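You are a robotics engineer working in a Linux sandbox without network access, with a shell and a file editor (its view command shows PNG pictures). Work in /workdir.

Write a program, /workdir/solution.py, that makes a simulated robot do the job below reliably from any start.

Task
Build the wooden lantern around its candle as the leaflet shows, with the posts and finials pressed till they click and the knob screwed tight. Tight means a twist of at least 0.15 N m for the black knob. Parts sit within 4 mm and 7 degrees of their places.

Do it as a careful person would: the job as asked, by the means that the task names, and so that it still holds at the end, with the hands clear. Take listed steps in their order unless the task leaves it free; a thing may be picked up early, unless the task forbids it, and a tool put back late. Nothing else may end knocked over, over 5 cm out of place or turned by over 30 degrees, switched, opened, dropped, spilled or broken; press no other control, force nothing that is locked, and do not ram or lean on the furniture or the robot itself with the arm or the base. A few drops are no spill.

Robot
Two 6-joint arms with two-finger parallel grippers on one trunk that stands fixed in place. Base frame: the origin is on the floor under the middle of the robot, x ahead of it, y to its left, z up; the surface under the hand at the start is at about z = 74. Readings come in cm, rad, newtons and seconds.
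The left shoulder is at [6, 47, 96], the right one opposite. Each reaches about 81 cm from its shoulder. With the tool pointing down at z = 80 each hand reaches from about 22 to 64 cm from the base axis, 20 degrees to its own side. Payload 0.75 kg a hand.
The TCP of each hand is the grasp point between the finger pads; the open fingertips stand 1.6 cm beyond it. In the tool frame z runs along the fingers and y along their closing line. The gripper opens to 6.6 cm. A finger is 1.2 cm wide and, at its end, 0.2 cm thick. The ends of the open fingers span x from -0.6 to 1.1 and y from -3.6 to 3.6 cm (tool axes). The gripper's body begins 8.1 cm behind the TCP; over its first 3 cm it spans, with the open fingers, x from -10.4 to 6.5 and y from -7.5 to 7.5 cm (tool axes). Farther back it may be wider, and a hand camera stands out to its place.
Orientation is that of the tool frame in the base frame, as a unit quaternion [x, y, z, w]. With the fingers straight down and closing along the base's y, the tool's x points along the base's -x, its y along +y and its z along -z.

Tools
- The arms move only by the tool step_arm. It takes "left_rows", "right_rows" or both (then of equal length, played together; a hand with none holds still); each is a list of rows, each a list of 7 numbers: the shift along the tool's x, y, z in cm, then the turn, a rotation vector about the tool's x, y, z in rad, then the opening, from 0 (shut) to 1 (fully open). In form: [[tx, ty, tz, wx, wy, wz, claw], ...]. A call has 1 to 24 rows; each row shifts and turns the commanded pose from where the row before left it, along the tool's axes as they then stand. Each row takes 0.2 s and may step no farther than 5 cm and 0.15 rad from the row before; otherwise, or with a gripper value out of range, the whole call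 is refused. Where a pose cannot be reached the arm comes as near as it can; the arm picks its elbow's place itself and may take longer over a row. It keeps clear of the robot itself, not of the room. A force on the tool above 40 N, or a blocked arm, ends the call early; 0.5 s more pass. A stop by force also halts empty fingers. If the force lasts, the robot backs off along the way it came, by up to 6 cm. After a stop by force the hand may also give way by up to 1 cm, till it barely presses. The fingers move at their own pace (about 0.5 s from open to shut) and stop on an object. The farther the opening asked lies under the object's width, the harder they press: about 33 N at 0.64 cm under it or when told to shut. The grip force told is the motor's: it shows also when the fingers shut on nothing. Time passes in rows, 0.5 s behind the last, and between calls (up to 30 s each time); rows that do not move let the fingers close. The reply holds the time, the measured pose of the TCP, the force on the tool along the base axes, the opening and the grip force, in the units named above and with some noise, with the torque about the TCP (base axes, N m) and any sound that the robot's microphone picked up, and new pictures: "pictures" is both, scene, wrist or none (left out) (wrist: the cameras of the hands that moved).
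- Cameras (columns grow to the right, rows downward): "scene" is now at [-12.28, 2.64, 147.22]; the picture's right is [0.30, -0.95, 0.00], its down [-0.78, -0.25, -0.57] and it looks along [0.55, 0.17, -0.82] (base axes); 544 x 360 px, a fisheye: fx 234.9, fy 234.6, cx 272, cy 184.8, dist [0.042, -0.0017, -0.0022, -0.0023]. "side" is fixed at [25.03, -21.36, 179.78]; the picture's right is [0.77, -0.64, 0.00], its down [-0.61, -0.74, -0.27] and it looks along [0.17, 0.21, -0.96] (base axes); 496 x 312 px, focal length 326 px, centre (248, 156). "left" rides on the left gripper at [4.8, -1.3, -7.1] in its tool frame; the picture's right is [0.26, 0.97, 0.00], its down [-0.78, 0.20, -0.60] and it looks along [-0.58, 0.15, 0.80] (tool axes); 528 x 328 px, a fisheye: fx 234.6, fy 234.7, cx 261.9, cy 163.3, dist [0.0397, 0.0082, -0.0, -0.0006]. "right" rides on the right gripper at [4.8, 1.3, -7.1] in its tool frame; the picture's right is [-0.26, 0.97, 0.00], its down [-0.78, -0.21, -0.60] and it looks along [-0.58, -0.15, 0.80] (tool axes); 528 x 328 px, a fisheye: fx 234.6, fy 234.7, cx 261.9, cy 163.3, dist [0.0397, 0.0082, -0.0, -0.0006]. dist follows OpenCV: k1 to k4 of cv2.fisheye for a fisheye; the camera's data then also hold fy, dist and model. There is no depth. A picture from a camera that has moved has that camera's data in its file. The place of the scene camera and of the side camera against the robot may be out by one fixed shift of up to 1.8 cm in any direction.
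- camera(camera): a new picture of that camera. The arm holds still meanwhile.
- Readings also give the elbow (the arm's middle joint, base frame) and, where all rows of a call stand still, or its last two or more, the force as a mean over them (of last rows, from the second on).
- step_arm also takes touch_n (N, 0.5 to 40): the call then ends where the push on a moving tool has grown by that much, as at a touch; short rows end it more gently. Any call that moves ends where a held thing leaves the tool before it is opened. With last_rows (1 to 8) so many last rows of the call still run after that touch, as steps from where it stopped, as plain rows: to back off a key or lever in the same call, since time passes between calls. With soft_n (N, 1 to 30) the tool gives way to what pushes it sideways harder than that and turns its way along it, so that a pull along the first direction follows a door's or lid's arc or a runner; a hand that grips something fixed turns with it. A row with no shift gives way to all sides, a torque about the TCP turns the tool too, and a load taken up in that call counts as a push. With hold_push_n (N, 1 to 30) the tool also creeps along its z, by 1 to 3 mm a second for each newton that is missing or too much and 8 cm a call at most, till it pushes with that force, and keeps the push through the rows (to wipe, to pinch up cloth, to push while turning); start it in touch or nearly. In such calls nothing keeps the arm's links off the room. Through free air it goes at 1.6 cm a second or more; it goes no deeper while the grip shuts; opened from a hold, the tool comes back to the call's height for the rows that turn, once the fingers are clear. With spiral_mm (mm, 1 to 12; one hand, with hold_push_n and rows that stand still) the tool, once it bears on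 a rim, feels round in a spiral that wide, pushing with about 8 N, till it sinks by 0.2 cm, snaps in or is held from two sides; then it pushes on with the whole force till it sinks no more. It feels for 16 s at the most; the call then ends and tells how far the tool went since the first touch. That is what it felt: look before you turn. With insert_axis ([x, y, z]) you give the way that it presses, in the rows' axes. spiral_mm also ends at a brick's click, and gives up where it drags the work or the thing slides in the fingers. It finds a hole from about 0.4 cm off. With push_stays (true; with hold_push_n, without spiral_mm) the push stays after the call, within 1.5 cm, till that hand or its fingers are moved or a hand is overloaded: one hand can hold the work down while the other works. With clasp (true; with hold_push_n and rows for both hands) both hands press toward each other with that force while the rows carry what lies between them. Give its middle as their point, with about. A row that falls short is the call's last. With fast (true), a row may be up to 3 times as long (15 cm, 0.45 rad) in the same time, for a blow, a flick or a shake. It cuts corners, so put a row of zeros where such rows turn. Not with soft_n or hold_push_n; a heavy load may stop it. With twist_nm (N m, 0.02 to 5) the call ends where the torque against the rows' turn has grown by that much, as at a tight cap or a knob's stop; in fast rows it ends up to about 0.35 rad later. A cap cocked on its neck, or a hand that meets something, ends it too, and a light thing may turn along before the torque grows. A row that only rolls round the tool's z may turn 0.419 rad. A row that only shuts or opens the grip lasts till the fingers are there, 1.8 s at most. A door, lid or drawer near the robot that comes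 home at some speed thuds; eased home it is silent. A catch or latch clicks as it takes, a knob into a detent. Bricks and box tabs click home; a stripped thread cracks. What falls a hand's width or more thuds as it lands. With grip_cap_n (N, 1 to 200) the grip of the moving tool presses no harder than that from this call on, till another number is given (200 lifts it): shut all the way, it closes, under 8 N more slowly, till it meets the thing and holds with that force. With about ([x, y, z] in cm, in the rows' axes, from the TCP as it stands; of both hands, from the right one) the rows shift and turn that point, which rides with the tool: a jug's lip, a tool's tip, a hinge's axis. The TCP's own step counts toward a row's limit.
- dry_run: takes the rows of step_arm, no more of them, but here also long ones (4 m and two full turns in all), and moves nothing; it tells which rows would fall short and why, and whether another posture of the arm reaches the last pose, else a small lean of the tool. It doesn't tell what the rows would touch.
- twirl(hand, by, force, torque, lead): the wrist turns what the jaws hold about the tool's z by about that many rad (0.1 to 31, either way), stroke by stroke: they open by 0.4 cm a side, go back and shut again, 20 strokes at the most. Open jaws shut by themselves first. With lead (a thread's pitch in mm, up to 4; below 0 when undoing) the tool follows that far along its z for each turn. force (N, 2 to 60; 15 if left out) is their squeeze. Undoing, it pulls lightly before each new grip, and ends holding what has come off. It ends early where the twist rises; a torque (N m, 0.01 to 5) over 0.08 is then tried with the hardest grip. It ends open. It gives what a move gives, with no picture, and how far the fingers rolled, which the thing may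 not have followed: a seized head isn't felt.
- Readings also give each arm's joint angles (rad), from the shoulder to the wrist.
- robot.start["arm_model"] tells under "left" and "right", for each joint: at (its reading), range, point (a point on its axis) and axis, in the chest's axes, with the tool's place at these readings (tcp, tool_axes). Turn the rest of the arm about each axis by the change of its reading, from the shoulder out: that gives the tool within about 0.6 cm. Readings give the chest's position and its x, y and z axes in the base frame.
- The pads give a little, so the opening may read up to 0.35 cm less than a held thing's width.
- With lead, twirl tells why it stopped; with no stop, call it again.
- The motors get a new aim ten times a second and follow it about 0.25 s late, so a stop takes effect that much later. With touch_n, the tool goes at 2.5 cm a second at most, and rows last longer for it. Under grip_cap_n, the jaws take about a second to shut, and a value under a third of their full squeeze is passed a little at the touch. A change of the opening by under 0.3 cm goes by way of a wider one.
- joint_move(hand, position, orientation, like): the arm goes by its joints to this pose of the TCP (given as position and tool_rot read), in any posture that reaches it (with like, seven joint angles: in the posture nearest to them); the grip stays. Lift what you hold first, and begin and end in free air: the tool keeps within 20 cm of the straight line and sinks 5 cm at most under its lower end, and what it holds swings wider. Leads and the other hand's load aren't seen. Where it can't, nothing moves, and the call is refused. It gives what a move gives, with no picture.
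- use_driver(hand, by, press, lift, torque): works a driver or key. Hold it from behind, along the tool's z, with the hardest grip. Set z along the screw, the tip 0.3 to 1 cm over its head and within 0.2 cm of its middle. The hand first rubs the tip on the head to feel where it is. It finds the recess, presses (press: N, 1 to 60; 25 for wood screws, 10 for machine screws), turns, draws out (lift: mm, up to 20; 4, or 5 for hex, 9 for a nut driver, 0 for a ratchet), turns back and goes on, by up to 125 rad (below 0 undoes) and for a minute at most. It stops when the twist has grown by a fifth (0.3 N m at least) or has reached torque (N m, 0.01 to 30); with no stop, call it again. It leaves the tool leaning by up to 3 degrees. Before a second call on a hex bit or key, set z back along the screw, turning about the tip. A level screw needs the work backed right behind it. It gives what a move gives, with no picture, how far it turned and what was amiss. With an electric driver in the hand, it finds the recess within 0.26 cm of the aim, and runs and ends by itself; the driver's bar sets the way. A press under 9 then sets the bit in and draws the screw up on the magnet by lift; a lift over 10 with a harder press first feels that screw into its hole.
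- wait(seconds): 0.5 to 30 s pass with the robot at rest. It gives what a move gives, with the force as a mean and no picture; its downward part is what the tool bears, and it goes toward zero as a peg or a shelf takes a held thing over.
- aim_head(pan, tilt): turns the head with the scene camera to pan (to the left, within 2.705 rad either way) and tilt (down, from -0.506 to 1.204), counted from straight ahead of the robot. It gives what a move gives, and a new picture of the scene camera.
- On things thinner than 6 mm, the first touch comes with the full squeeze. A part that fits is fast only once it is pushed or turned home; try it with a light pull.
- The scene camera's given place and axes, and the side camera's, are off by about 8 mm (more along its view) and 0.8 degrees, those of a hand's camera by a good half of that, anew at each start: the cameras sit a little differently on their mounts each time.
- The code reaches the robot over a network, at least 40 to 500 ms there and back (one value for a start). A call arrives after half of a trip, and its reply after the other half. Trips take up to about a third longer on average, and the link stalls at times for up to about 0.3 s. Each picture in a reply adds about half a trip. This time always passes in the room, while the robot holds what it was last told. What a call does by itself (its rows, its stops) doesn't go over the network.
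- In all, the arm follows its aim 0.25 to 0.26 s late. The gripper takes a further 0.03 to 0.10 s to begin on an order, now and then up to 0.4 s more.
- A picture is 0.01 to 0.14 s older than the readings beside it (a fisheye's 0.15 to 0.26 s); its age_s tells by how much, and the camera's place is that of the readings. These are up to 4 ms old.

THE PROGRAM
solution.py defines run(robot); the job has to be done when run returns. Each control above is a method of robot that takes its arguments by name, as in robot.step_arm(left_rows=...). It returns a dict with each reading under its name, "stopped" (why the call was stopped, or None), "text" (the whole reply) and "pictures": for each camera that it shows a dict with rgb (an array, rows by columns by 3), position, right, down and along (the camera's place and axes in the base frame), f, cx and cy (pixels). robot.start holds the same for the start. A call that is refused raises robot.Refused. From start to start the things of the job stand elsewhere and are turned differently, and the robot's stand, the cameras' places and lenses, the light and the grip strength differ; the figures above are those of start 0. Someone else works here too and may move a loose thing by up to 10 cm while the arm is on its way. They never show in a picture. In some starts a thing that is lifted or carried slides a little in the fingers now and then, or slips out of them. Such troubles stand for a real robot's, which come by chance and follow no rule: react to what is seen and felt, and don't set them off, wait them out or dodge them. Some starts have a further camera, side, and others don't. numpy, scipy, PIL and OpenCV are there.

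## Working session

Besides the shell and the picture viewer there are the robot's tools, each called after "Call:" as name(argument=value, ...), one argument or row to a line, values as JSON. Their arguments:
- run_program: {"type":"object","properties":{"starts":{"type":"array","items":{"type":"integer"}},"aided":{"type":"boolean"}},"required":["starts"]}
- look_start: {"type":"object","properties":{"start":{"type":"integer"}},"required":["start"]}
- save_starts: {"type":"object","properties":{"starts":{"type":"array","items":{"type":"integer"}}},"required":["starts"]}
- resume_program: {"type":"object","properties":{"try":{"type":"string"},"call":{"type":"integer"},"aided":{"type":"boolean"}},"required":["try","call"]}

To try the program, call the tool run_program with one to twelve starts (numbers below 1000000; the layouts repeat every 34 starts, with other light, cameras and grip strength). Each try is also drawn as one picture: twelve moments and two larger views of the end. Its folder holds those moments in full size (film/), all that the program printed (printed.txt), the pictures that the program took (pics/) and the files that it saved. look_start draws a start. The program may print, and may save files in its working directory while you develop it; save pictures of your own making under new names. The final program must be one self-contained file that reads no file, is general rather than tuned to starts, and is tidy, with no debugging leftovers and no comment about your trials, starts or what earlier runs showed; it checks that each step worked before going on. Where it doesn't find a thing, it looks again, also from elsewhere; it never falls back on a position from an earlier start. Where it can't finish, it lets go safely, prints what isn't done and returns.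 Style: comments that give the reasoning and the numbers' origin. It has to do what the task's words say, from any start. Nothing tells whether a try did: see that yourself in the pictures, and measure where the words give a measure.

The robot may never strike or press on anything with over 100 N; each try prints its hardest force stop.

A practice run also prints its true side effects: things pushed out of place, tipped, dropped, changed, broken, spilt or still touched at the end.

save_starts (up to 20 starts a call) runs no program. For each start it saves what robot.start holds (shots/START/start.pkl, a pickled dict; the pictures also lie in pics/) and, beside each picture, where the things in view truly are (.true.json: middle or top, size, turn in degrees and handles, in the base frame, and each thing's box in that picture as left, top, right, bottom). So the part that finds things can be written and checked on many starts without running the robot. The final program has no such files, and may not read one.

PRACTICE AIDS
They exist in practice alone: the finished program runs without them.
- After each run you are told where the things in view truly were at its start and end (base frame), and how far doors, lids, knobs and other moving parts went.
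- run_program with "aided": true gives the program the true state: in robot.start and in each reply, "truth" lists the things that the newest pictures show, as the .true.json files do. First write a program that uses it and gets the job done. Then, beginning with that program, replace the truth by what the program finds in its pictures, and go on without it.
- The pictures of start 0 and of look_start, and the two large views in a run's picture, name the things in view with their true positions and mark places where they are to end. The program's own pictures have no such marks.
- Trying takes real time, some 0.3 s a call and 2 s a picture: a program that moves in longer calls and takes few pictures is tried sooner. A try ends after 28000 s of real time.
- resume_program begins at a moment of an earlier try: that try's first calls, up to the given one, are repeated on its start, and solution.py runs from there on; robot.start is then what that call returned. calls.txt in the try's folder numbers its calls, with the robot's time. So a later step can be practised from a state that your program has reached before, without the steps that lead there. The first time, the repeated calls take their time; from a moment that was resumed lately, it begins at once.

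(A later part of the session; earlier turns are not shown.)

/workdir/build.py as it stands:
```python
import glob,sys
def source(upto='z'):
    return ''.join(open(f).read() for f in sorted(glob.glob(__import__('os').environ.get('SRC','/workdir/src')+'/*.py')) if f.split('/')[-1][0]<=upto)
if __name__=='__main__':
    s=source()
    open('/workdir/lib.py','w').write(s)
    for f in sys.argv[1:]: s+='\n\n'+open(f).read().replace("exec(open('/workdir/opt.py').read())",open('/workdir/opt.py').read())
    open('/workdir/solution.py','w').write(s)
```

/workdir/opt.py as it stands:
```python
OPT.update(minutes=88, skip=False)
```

```bash
cd /workdir; cat src/d_finding.py; sed -n 130,329p src/h_plan.py
```

```text
# ---------------------------------------------------------------- finding things

LOOSE = ['dish', 'candle', 'roof', *BLOCK_WIDTHS, 'bead', 'knob'] + ['finial'] * 4   # the parts that have no rack


def box_corners(middle, half):
    return middle + half * np.array(list(itertools.product((-1, 1), repeat=3)))


def on_side(kind, place, heading):
    """The pose of a round part that lies with its middle over the place and its top towards the heading."""
    half = SHAPES[kind].half
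    return upright(place, heading) @ pose((-half[2], 0, half[0]), about_y(np.pi / 2))


def lies(T):
    return T[2, 2] < 0.5


class Finder:
    """Finds things in pictures whose poses are known: by colour in a view from above, then by edges."""
    # For each kind: its colour, the height at which it is widest, that width, and whether it is round.
    LOOKS = {'tray': (GREEN, 1.0, TRAY_SIZE, False), 'base': (BROWN, 1.6, (14.5, 14.5), False),
             'roof': (WHITE, 2.8, (13.2, 13.2), False), 'candle': (CREAM, 5.0, (4.4, 4.4), True),
             'dish': (BROWN, 1.3, (5.8, 5.8), True), 'bead': (WHITE, 1.9, (2.1, 2.1), True),
             'knob': (BLACK, 1.8, (3.0, 3.0), True), 'finial': (BLACK, 1.2, (1.8, 1.8), True),
             'fallen candle': (CREAM, 2.6, (7.0, 4.4), False),
             **{name: (BROWN, 1.1, (wide, wide), False) for name, wide in BLOCK_WIDTHS.items()}}
    AREA = np.array([[14.0, -78.0], [92.0, 70.0]])   # all of the table that either arm can reach
    GLIMPSE = 0.02   # the weight of the faintest view that counts in full; one from 30 cm above has 1

    def __init__(self, world):
        self.world = world
        self.probe = Thing(world, None, pose(), np.zeros(6))   # stands in for a guess while it is tested
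        self.front = None   # the table's front edge, as x = front[0] + front[1] * y

    def floor_at(self, place):
        """The height of what a thing would stand on here."""
        for tray in self.world.of('tray'):
            if (abs(carry(inverse(tray.pose()), place)[:2]) < np.array(TRAY_SIZE) / 2).all():
                return TABLE + TRAY_FLOOR
        return TABLE

    def on_table(self, places, margin=0.0):
        return places[..., 0] > self.front[0] + self.front[1] * places[..., 1] + margin

    def from_above(self, pictures, colour, height, cell, known=()):
        """The colour on a level plane and how well each cell was seen, leaving out what known things hide."""
        x, y = (np.arange(low, high, cell) for low, high in self.AREA.T)
        grid = np.stack(np.meshgrid(x, y, [TABLE + height], indexing='ij'), -1)[:, :, 0]
        total, weight = np.zeros(grid.shape[:2], np.float32), np.zeros(grid.shape[:2], np.float32)
        coarse = grid[::4, ::4]   # the projection is smooth, so every fourth cell is enough
        index = np.mgrid[:len(x), :len(y)].astype(np.float32) / 4
        for picture in pictures:
            free = picture.free.copy()
            for thing in known:
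                for block in thing.shape.blocks:
                    picture.blot(free, carry(thing.pose(), box_corners(*block)), 1)
            way = picture.T[:3, 3] - coarse
            sharpness = np.maximum(way[..., 2], 0) ** 4 / norm(way) ** 6 * 30 ** 2   # near and steep counts most
            maps = np.dstack([picture.pixels(coarse), sharpness]).astype(np.float32)
            u, v, sharpness = cv2.split(cv2.remap(maps, index[1], index[0], cv2.INTER_LINEAR, borderMode=cv2.BORDER_REPLICATE))
            seen = sharpness * cv2.remap(free, u, v, cv2.INTER_NEAREST)
            total += seen * cv2.remap(picture.paint[colour], u, v, cv2.INTER_LINEAR) / 255
            weight += seen
        return grid, total / (weight + 1e-6), weight

    def find_front_edge(self, pictures):
        """The table begins where the brown floor and the robot's black stand end."""
        grid, brown, weight = self.from_above(pictures, BROWN, 0, 0.5)
        seen = ramp(weight, 0, self.GLIMPSE)
        off = (brown + self.from_above(pictures, BLACK, 0, 0.5)[1] > 0.5) * seen
        on = seen - off
        split = (np.cumsum(off - 1.5 * on, 0)[:70]).argmax(0)
        columns = np.flatnonzero((abs(grid[0, :, 1]) < 45) & (split > 0) & (seen[split + 3, np.arange(len(split))] > 0.9))
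        x, y = grid[split[columns], columns, 0] + 0.25, grid[0, columns, 1]
        lines = [(np.median(x - slope * y), slope) for slope in np.arange(-0.3, 0.3, 0.01)]
        self.front = min(lines, key=lambda line: np.minimum(abs(x - line[0] - line[1] * y), 1.5).sum())

    def find_leaflet(self, picture):
        """The leaflet is the one leaning sheet that is full of print and has plain wall around it."""
        light = picture.tones[..., 0].astype(np.float32)
        printed = cv2.morphologyEx(light, cv2.MORPH_BLACKHAT, np.ones((7, 7))) > 0.15 * cv2.dilate(light, np.ones((7, 7)))
        printed = cv2.blur(cv2.morphologyEx(printed.astype(np.float32), cv2.MORPH_CLOSE, np.ones((9, 9))), (3, 3))
        wide, high = SHAPES['leaflet'].half[1], SHAPES['leaflet'].height
        sheet = [(0, y, z) for y in np.linspace(2 - wide, wide - 2, 10) for z in np.linspace(2, high - 2, 8)]
        around = [(0, y, z) for y in (-wide - 0.5, wide + 0.5) for z in np.linspace(8, high, 10)]
        around += [(0, y, high + 1) for y in np.linspace(-wide, wide, 12)]
        places = np.mgrid[52:84:0.7, -25:25:0.7, TABLE:TABLE + 1].reshape(3, -1).T
        options = []
        for yaw in np.arange(-0.3, 0.31, 0.05):
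            R = about_z(yaw) @ about_y(LEAFLET_LEAN)
            inside, outside = (picture.sample(printed, picture.pixels(places[:, None] + np.array(points) @ R.T)).mean(1)
                               for points in (sheet, around))
            options.append(((inside - outside).max(), pose(places[(inside - outside).argmax()], R)))
        return self.world.add('leaflet', max(options, key=lambda option: option[0])[1], spread(1.0, 0.01, 0.01, 0.04))

    def guesses(self, kind, pictures, count, known):
        """The poses at which the kind's colour fills its outline and stops there, best first."""
        colour, height, size, is_round = self.LOOKS[kind]
        cell = max(0.25, size[0] / 24)
        grid, paint, weight = self.from_above(pictures, colour, height, cell, known)
        seen, band = ramp(weight, 0, self.GLIMPSE), max(0.7, size[0] / 10)
        half = int((norm(size) / 2 + band) / cell) + 1
        cells = np.mgrid[-half:half + 1, -half:half + 1].transpose(1, 2, 0) * cell
        widest = 45 if size[0] == size[1] else 90
        yaws = [0] if is_round else np.radians(np.arange(-30, 31, 5) if kind == 'tray' else np.arange(-widest, widest, 10))
        scores = []
        for yaw in yaws:
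            beyond = norm(cells) - size[0] / 2 if is_round else (abs(cells @ about_z(yaw)[:2, :2]) - np.array(size) / 2).max(-1)
            means = []
            for kernel, doubt in (((beyond < 0) & (beyond > -2 * band), 0.25), ((beyond > 0) & (beyond < band), 0.05)):
                kernel = (kernel / kernel.sum()).astype(np.float32)
                means.append(cv2.filter2D(paint * seen, -1, kernel) / (cv2.filter2D(seen, -1, kernel) * (1 - doubt) + doubt))
            scores.append(means[0] - means[1])
        best = np.max(scores, 0)
        if self.front is not None:
            best *= self.on_table(grid)
        found = []
        for _ in range(count):
            i, j = np.unravel_index(best.argmax(), best.shape)
            if best[i, j] < 0.2:
                break
            place = grid[i, j] * [1, 1, 0]
            floor = TABLE if kind in ('tray', 'base') else TABLE + 1.4 if kind == 'roof' else self.floor_at(place)
            found.append((float(best[i, j]), upright(place + floor * UP, yaws[np.argmax([score[i, j] for score in scores])])))
            best[norm(grid[..., :2] - place[:2]) < 0.7 * size[1]] = 0
        return found

    def settle(self, thing, pictures, doubt):
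        """Fits one thing to its four best pictures; returns the share of its edges found, and how many were sought."""
        start, prior, middle = thing.pose(), np.diag(np.asarray(doubt, float) ** -2), thing.middle()
        others = [(other.shape, other.pose()) for other in self.world.things if other is not thing]
        sights = []
        for picture in sorted(pictures, key=lambda picture: norm(picture.T[:3, 3] - middle)):
            if len(sights) < 4 and picture.has(picture.free, picture.pixels(middle)):
                sights += [sight for sight in [Sight(picture, thing, start, others)] if sight.count >= 10]
        for reach in (16, 12, 8, 5, 3.5, 2.5)[2 * (thing.shape.height < 5):] if sights else ():
            for sight in sights:
                sight.project(thing.pose())
                sight.search(reach)
            to_middle = np.block([[np.eye(3), skew(thing.pose()[:3, 3] - thing.middle())], [np.zeros((3, 3)), np.eye(3)]])
            H, g = (sum(terms) for terms in zip(*(sight.evidence() for sight in sights)))
            step = np.linalg.solve(to_middle.T @ H @ to_middle + prior, to_middle.T @ g + prior @ step_to(start, thing.pose()))
            thing.put(nudged(thing.pose(), step), doubt)
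        return agreement(sights), sum(sight.worth.sum() for sight in sights)

    def tumbled(self, finial, pictures):
        """Tells whether a finial stands or lies otherwise than was thought, and if so corrects its pose.

        From afar it is a black blob either way; near pictures tell by the exact run of its outline.
        """
        place = finial.middle() * [1, 1, 0]
        place[2] = self.floor_at(place)
        others = [(other.shape, other.pose()) for other in self.world.things if other is not finial]
        poses = [finial.pose(), pose(place)] + [on_side('finial', place, heading) for heading in np.arange(24) * np.pi / 12]
        misfits = np.array([sum(Sight(picture, finial, T, others).misfit(T) for picture in pictures) for T in poses])
        best = misfits.argmin()
        if misfits[best] > 0.8 * misfits[0] or poses[best][:3, 2] @ poses[0][:3, 2] > 0.9:
            return False
        finial.put(poses[best], spread(0.25, 0.02, 0.003, 0.2))
        return True

    def fallen_candles(self, pictures, known):
        """Guesses for a candle on its side. Only its flame tells the ends apart: that is twice as yellow as any wood."""
        flame, doubt, found = box_corners(7.7 * UP, np.array([0.12, 0.12, 0.35])), self.doubt('candle', 0.6), []
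        for score, T in self.guesses('fallen candle', pictures, 2, known):
            ends = []
            for heading in yaw_of(T) + np.array([0, np.pi]):
                self.probe.put(on_side('candle', T[:3, 3], heading) @ pose(0.95 * UP), doubt)   # the guess is without the flame
                self.settle(self.probe, pictures, doubt)
                glow = 0
                for picture in pictures:
                    spots = picture.pixels(carry(self.probe.pose(), flame))
                    light, _, yellow = picture.sample(picture.tones, spots).T
                    glow += np.mean(ramp(yellow / (light + 1000), 0.45, 0.65) * picture.has(picture.free, spots))
                ends.append((glow, self.probe.pose()))
            (less, _), (more, T) = sorted(ends, key=lambda end: end[0])
            found += [(score, T)] * bool(more > 2 * less + 0.4)
        return found

    def obstacles(self):
        return [thing for thing in self.world.things if thing.kind not in ('tray', 'wall', 'stand')]

    def coverage(self, pictures):
        """Places all over the table, and how well the pictures show what may lie there."""
        grid, _, weight = self.from_above(pictures, BLACK, 1.0, 1.5, self.obstacles())
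        return grid, weight

    def find(self, kinds, pictures):
        """Adds to the world those of the kinds that show in the pictures, the clearest first."""
        kinds, found = list(kinds), []
        for group in (('roof', 'candle'), tuple(self.LOOKS)):   # tall things hide small ones
            options, known = [], self.obstacles()
            for kind in sorted(set(kinds) & set(group)):
                self.probe.kind, self.probe.shape = kind, SHAPES[kind]
                fallen = self.fallen_candles(pictures, known) if kind == 'candle' else []
                for score, T in self.guesses(kind, pictures, kinds.count(kind) + 3, known) + fallen:
                    self.probe.put(T, self.doubt(kind, 0.6))
                    share, worth = self.settle(self.probe, pictures, self.doubt(kind, 0.6))
                    options.append((share * worth / (worth + 4) + 0.5 * score, kind, self.probe.pose()))
            for merit, kind, T in sorted(options, key=lambda option: -option[0]):
                taken = any(self.clash(kind, T, thing) for thing in self.world.of('base', *LOOSE) if thing.parent is None)
                if merit > 0.7 and kind in kinds and not taken:
                    found.append(self.world.add(kind, T, self.doubt(kind, 0.25)))
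                    kinds.remove(kind)
        return found

    @staticmethod
    def clash(kind, T, thing):
        """Whether a find lies where a known thing does. A block that is partly under the roof cannot be told by its size."""
        shape = SHAPES[kind]
        if thing.kind == 'roof':
            corners = carry(inverse(thing.pose()) @ T, box_corners(shape.middle, shape.half))
            return kind in BLOCK_WIDTHS and abs(corners[:, :2]).max(1).min() < thing.shape.half[0] - 0.5
        return norm(T[:2, 3] - thing.pose()[:2, 3]) < 0.8 * max(thing.shape.half[0], shape.half[0])

    @staticmethod
    def doubt(kind, shift):
        """Loose parts stand flat, but the roof may lie askew on a rim or on other parts."""
        return spread(shift, shift, shift / 5, shift / 4) if kind == 'roof' else spread(shift, 0.02, 0.003, shift / 3)
        return [Seat(kind, roof, pose((x, y, ROOF_TOP)), [0.7], clicks=True) for x, y in ROOF_PINS]
    owner, height, tops = {
        'dish': (base, BASE_TOP, [BASE_TOP + 0.7]), 'candle': (base, BASE_TOP + 0.75, [BASE_TOP + 1.5]),
        'roof': (base, ROOF_HEIGHT, [BASE_TOP - TENON + 15.0]),
        'bead': (roof, ROOF_TOP + 3 * BLOCK_HEIGHT, [SCREW_TOP]), 'knob': (roof, ROOF_TOP + 3 * BLOCK_HEIGHT + 1.8, [SCREW_TOP]),
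        **{name: (roof, ROOF_TOP + k * BLOCK_HEIGHT, [SCREW_TOP, 4.8]) for k, name in enumerate(BLOCK_WIDTHS)}}[kind]
    return [Seat(kind, owner, pose(height * UP), [top - height for top in tops])]


# ---------------------------------------------------------------- planning

class Plan:
    """One hand takes a part, which is turned by spin and may be leant first, and puts it in a seat."""

    def __init__(self, hand, part, grip, lean, spin, seat, goal, openings):
        self.hand, self.part, self.grip, self.lean, self.seat, self.openings = hand, part, grip, lean, seat, openings
        self.hold, self.goal = spin @ grip.hold, goal @ inverse(spin)

    def grasp(self):
        return self.part.pose() @ self.lean @ self.hold


class Stop:
    """A place on a part's way, and what each hand and grip costs there.

    At first only reach is counted. Room for the hand is slow to check, and is left till a grip is wanted.
    """

    def __init__(self, seat, hands, room, leans=(0.0,)):
        self.seat, self.room, grips = seat, room, grips_for(seat.kind)
        spins = [spin for spin in turns(GRIPS[seat.kind][3]) if abs((seat.pose() @ spin)[2, 1]) < 0.4]   # the pads close about level
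        self.variants = [(pose(R=turn([lean, 0, 0])), spin) for lean in leans for spin in spins]
        self.poses = np.array([seat.pose() @ lean @ spin for lean, spin in self.variants])
        fingers = self.poses @ np.array([grip.hold for grip in grips])[:, None]
        raised = pose((seat.gates[0] + headroom(seat.kind)) * UP) @ fingers
        if seat.gates[0] > 5:
            fingers[..., 2, 3] += [[grip.short] for grip in grips]
        back = fingers @ pose(-back_off(seat.kind) * UP)
        self.ends, self.chosen = (fingers, back), {}
        postures = np.concatenate([hand.posture(np.array([fingers, raised, back])) for hand in hands], 1)
        strains = strain(postures)
        self.options = strains[0] + strains[1:].mean(0) + np.repeat(15 * np.abs(leans), len(spins))
        if seat.screwed:   # strokes need a tool that is upright or nearly, and the first should be a long one
            self.options += np.tile([[40 * grip.tilt if 0 <= grip.tilt < 0.11 else np.inf] for grip in grips], (len(hands), 1))
            self.options += ramp(postures[0, ..., 5], -2.4, 2.6)
        self.costs = self.options.min(1)

    def within(self, room):
        """The same stop among other things."""
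        stop = copy.copy(self)
        stop.room, stop.chosen, stop.costs = room, {}, self.options.min(1)
        return stop

    def settle(self, grip):
        """Adds the want of room to this grip's cost, and chooses the part's turn. Tells whether that was new."""
        if grip in self.chosen:
            return False
        kind, best = self.seat.kind, (np.inf, None)
        fingers, back = (poses[grip % len(poses)] for poses in self.ends)
        for k in np.argsort(self.options[grip]):
            if self.options[grip, k] >= best[0]:
                break
            way = np.linspace(fingers[k], back[k], int(back_off(kind) / 3) + 1)
            for cramped in (False, True):
                gap = min(self.room.gap(T, bulk_round(kind, cramped), upward=4) for T in way)
                cost = self.options[grip, k] + 3 * ramp(-gap, -1.5, -0.1) ** 2 + 2 * cramped + 20 * max(0.1 - gap, 0)
                if gap > -0.1 and cost < best[0]:
                    best = cost, (k, cramped)
                if not -0.6 < gap < 0.1:
                    break
        self.costs[grip], self.chosen[grip] = best
        return True


class Planner:
    """Chooses hands, grips and places for the things of a bench. Costs are in the units of strain."""
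    PAUSE = 3.0   # what setting a part down on the way costs

    def __init__(self, bench):
        self.bench, self.hands = bench, list(bench.hands.values())

    def plan(self, part, seat, later=None, taken=None, via=None):
        """The first move of the easiest way to the seat; the part may be set down twice, to change hands or grips.

        Looking ahead, later is what will stand about when its turn comes, and till then the part
        must keep off what is taken. The plan is None if the part can stay where it is.
        """
        kind, room = part.kind, Room(self.bench.placed([part]))
        later = room if later is None else Room(later)
        # A panel can lean in its rack's slot, which brings the farthest one within reach.
        leans = [0, -0.1, 0.1, -0.17, 0.17] if kind == 'panel' and part.parent else [0]
        now, prices = [Stop(Seat(kind, None, part.pose(), [1.3]), self.hands, room, leans)], [0.0]
        end = Stop(seat, self.hands, later)
        for wider in (False, True):
            for price, T in () if not wider or part.parent else self.spots(part, room) if via is None else via:
                now.append(Stop(Seat(kind, None, T), self.hands, room))
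                prices.append(self.PAUSE + price)
            last = now if later is room else [stop.within(later) for stop in now]
            free = [taken is None or self.clear_of(kind, stop.seat.pose(), taken) for stop in now]
            # Looking ahead, a part that has no way on from anywhere is at least put out of the way.
            cost, legs = self.cheapest(now, last, end, np.array(prices), np.where(free, 0, np.inf), np.inf if later is room else 30)
            if cost < self.PAUSE + 1:
                break
        if not np.isfinite(cost):
            raise Trouble(f'no hand can bring the {kind} to its place')
        if not legs or legs[0][2] is end and later is not room:
            return None
        start, grip, stop = legs[0]
        hand, number = divmod(grip, len(grips_for(kind)))
        (first, tight), (second, tighter) = start.chosen[grip], stop.chosen[grip]
        return Plan(self.hands[hand], part, grips_for(kind)[number], *start.variants[first], stop.seat, stop.poses[second],
                    (opening(kind, tight), opening(kind, tighter)))

    def cheapest(self, now, last, end, prices, stays, limit):
        """The cost and the legs of the cheapest way from the first stop to the end. A leg is a stop, a grip and a stop."""
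        grips = np.tile([grip.cost for grip in grips_for(end.seat.kind)], len(self.hands))
        while True:
            here, there = (np.array([stop.costs for stop in stops]) for stops in (now, last))
            onward = there + grips + end.costs
            lying, ways, best = np.where(np.arange(len(now)), np.inf, 0), [[]] * len(now), (np.inf, [])
            for _ in range(3):
                totals = lying + stays + np.minimum(onward.min(1), limit)
                k = totals.argmin()
                if totals[k] < best[0]:
                    best = totals[k], ways[k] + [(last[k], onward[k].argmin(), end)] * bool(onward[k].min() < limit)
                held = lying[:, None] + here + grips
                sources, put = held.argmin(0), held.min(0) + here + prices[:, None]
                ways = [ways[sources[grip]] + [(now[sources[grip]], grip, stop)] for stop, grip in zip(now, put.argmin(1))]
                lying = put.min(1)
            if not any([stop.settle(grip) for start, grip, goal in best[1] for stop in (start, goal)]):
                return best

    def spots(self, part, room):
        """Free poses for a part on the table or in a tray, each with a price for being cramped or far."""
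        finder, ground, options = self.bench.finder, footprint(part.kind), []
        right, left = sorted(tray.pose()[1, 3] for tray in self.bench.world.of('tray'))
        for place in np.mgrid[22:64:1.5, right - 30:left + 20:1.5, TABLE:TABLE + 1].reshape(3, -1).T:
            place[2] = finder.floor_at(place)
            for yaw in (0, np.pi / 6, np.pi / 3)[:1 if GRIPS[part.kind][3] > 4 else 3]:
                T = upright(place, yaw)
                gap = room.gap(T, ground, upward=100) if finder.on_table(carry(T, ground[:, :3]), 2).all() else 0
                if gap > 1.0:
                    options.append((norm(place - part.pose()[:3, 3]) / 25 + max(4.5 - gap, 0) ** 2 / 4, yaw, T))
        kept = {}
        for price, yaw, T in sorted(options, key=lambda option: -option[0]):   # the best of each 4.5 cm square
            kept[(yaw, *T[:2, 3] // 4.5)] = price, T
        # What lies may be stood up; a finial takes no more room if it is laid down another way round.
        headings = QUARTERS if part.kind == 'finial' and lies(part.pose()) else ()
        return [*kept.values(), *((price, on_side(part.kind, T[:3, 3], heading)) for price, T in kept.values() for heading in headings)]

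    @staticmethod
    def slide(start, site):
        """The base's poses as it slides to the site; it turns only once it is clear of where it stood."""
        step = step_to(site, start)
        return [nudged(start, step * np.repeat([share, ramp(share, 0.3, 1)], 3)) for share in np.linspace(0, 1, 14)]

    def effort(self, sites):
        """What it costs to build at each of the sites, by reach alone."""
        total = np.zeros(len(sites))
        # A part that its own side's hand cannot put in has to change hands. A panel cannot, as it does not stand.
        for kind, own, change in (('post', 0, 15), ('panel', 0, 100), ('roof', 1, 12), ('large block', 1, 5), ('knob', 0, 4), ('finial', 1, 3)):
            grips = [grip for grip in grips_for(kind) if (0 <= grip.tilt < 0.11 if kind == 'knob' else round(10 * grip.tilt) % 2 == 0 <= grip.tilt)]
            spins = turns(min(GRIPS[kind][3], 8))
            holds = np.array([spin @ grip.hold for grip in grips for spin in spins])
            costs = np.repeat([grip.cost + 40 * grip.tilt * (kind == 'knob') for grip in grips], len(spins))
            for seat in seats_for(kind, Seat('base', None, pose())):
                poses = sites[:, None] @ (shifted(seat.pose(), max(seat.gates[0] + 1.7, 3.5) * UP) @ holds)
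                by_hand = [(1.5 * strain(hand.posture(poses)) + costs).min(1) for hand in self.hands]
                total += np.minimum(by_hand[own], by_hand[1 - own] + change).clip(max=200) * (3 if 'block' in kind else 1)
        return total

    def site(self, base):
        """Where to build: the base starts too far out for an upright tool, which the knob needs."""
        finder, loose, start = self.bench.finder, self.bench.world.of(*LOOSE), base.pose()
        room, ground = Room(self.bench.placed([base] + loose)), footprint('base')
        least = min(0.8, room.gap(start, ground, upward=100) - 0.1)
        places = [place for place in np.mgrid[26:50:1.0, -20:20:1.0, TABLE:TABLE + 1].reshape(3, -1).T
                  if finder.on_table(place, 7.5) and not finder.on_table(place, 20)
                  and room.gap(pose(place), np.array([[0, 0, TRAY_FLOOR + 0.1, 0]]), upward=100) > 4.9]
        sites = [upright(place, yaw_of(start) + yaw) for place in places for yaw in np.arange(-5, 5) * np.pi / 20]
        # No press on a post may tip the base over the table's edge.
        sites = np.array([T for T in sites if finder.on_table(carry(T, [(x, y, 0) for x, y in CORNERS]), 2.5).all()
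                          and room.gap(T, ground[abs(ground[:, :2]).max(1) > 7], upward=100) > 0.8] + [start])
        costs, best = self.effort(sites) + self.PAUSE * (np.arange(len(sites)) < len(sites) - 1), (np.inf, None)
        for k in np.argsort(costs):
            if costs[k] >= best[0]:
                break
            way = self.slide(start, sites[k])
            swept = Room([(base.shape, T) for T in way[::2] + way[-1:]])
            cost = costs[k] + max(3 - room.gap(sites[k], ground, upward=100), 0) ** 2
            cost += sum(self.PAUSE + 5 * (part.kind == 'roof') for part in loose if not self.clear_of(part.kind, part.pose(), swept))
            if cost < best[0] and all(room.gap(T, ground, upward=100) > least for T in way):
                best = cost, sites[k]
        if best[1] is None:
            raise Trouble('there is no room to build')
        return best[1]

    @staticmethod
    def clear_of(kind, T, room):
        return room.gap(upright([*T[:2, 3], TABLE], yaw_of(T)), footprint(kind), upward=100) > 1.0
```

```bash
cd /workdir; export OMP_NUM_THREADS=1 OPENBLAS_NUM_THREADS=1; python build.py; python /tmp/unused.py; timeout 60 python -c "import solution"; cat fake.py | head -50; timeout 400 python fake.py 0 2>&1 | tail -5; python build.py
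```

```text
local under 749 {'frame'}
148
# kinematic dry run of the job logic on recorded layouts (no vision, no physics)
import build,sys,time,pickle,os,glob,traceback,types
src=build.source()+'\n'+open('harness.py').read().replace("exec(open('/workdir/opt.py').read())","")
exec(compile(src,'lib_fake','exec')); open('lib_fake','w').write(src)
class Fake:
    class Refused(Exception): pass
    def __init__(s):
        s.start=pickle.load(open('/workdir/shots/0/start.pkl','rb')); s.t=0
        s.q={h:np.array(s.start[h+'_joint angles'])[READINGS]*SIGNS[h] for h in HANDS}; s.g={h:6.6 for h in HANDS}; s.rows=0
    def reply(s):
        r=dict(stopped=None,text='heard: snap',time=s.t,pictures={})
        for h in HANDS:
            r[h+'_joint angles']=np.insert(s.q[h]*SIGNS[h],2,0); r[h+'_finger_gap']=s.g[h]; r[h+'_ft_force']=[0,0,0]; r[h+'_torque']=[0,0,.3*(s.g[h]<3)]
            T=linkage(h,s.q[h])[0]; r[h+'_position']=T[:3,3]; r[h+'_tool_rot']=Rotation.from_matrix(T[:3,:3]).as_quat()
        return r
    def camera(s,**k): return s.reply()
    def joint_move(s,**k): return s.reply()
    def wait(s,**k): return s.reply()
    def twirl(s,**k): s.g[k['hand']]=4; h=k['hand']; s.q[h]=joints_for(h,shifted(linkage(h,s.q[h])[0],-.3*UP)); return {**s.reply(),'text':'twist'}
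    def step_arm(s,**k):
        for h in HANDS:
            for row in k.get(h+'_rows',[]):
                assert norm(row[:3])<=5 and norm(row[3:6])<=.15,row
                T=linkage(h,s.q[h])[0]@pose(row[:3],turn(row[3:6])); s.q[h]=joints_for(h,T); s.g[h]=row[6]*6.6 or GRIPS[OPT['focus'].kind][2]; s.t+=.2
        s.t+=.7; return s.reply()
Hand.SAG=Hand.SAG*0; Hand.PLAY=Hand.PLAY*0; Hand.STIFFNESS=Hand.STIFFNESS*1e5
class AnySight(dict):
    def __missing__(s,k): return types.SimpleNamespace(share=1.,worth=np.ones(30),count=30)
def nolook(b,h,*a,**k): NPIC[0]+=1; return types.SimpleNamespace(sights=AnySight(),T=h.camera.pose(),shows=lambda t:(1.,50.))
Bench.look=nolook; Finder.tumbled=lambda *a: False
def layout(n):
    return pickle.load(open(f'/workdir/layouts/{n}.pkl','rb'))
def fake(n,verbose=False,patch=None):
    os.chdir('/tmp'); LOGF[:]=[open(f'/tmp/fake{n}.txt','w')]; PX[:]=[Proxy(Fake())]; B[:]=[]; B.append(Builder(PX[0])); b=B[0]; things,front=layout(n); made=[]; NPIC[0]=0
    for kind,T,par in things: made.append(b.world.add(kind,T,np.zeros(6),None if par is None else made[par]))
    b.bench.finder.front=front; b.todo.pop(0); t0=time.process_time()
    for h in b.bench.hands.values(): b.bench.park(h)
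    if os.environ.get('OPT'): exec(open('/workdir/opt.py').read(),globals()); OPT['patch'](b,n+34); b.todo.remove('survey')
    try: b.build(); res='ok' if not b.todo else 'NOT DONE '+b.todo[0]
    except Exception as e: res='FAILED %s %r'%(b.todo[:1],e); log(traceback.format_exc()); verbose and traceback.print_exc()
    txt=open(f'/tmp/fake{n}.txt').read().split('\n'); P=[l.split() for l in txt if ' plan ' in l]
    print(n,res,'site',None if b.site is None else b.site[:2,3],'t %.0f cpu %.0f pics %d'%(PX[0].t,time.process_time()-t0,NPIC[0]),'moves',len(P),'hard:',' '.join('%s:%s:%s'%(p[3][:3],p[p.index('cost')-1][0],p[p.index('cost')+1]) for p in P if float(p[p.index('cost')+1])>2.5),flush=True)
def checkpoint(*a): pass
Pk=lambda f:types.SimpleNamespace(dump=lambda b:None)
if __name__=='__main__':
    for n in sys.argv[1:]: fake(int(n),len(sys.argv)==2)
The lantern is built.
0 ok site [30.  2.] t 1302 cpu 32 pics 230 moves 23 hard: kno:l:5.4 bea:l:5.6 fin:r:3.8
```

```bash
cd /workdir; cp -r src keep/src_run032; cp solution.py keep/solution_032.py; md5sum solution.py; tail -3 solution.py
```

```text
29adf6aa869a80e6bd696db2830c5466  solution.py

def run(robot):
    Builder(robot).build()
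```

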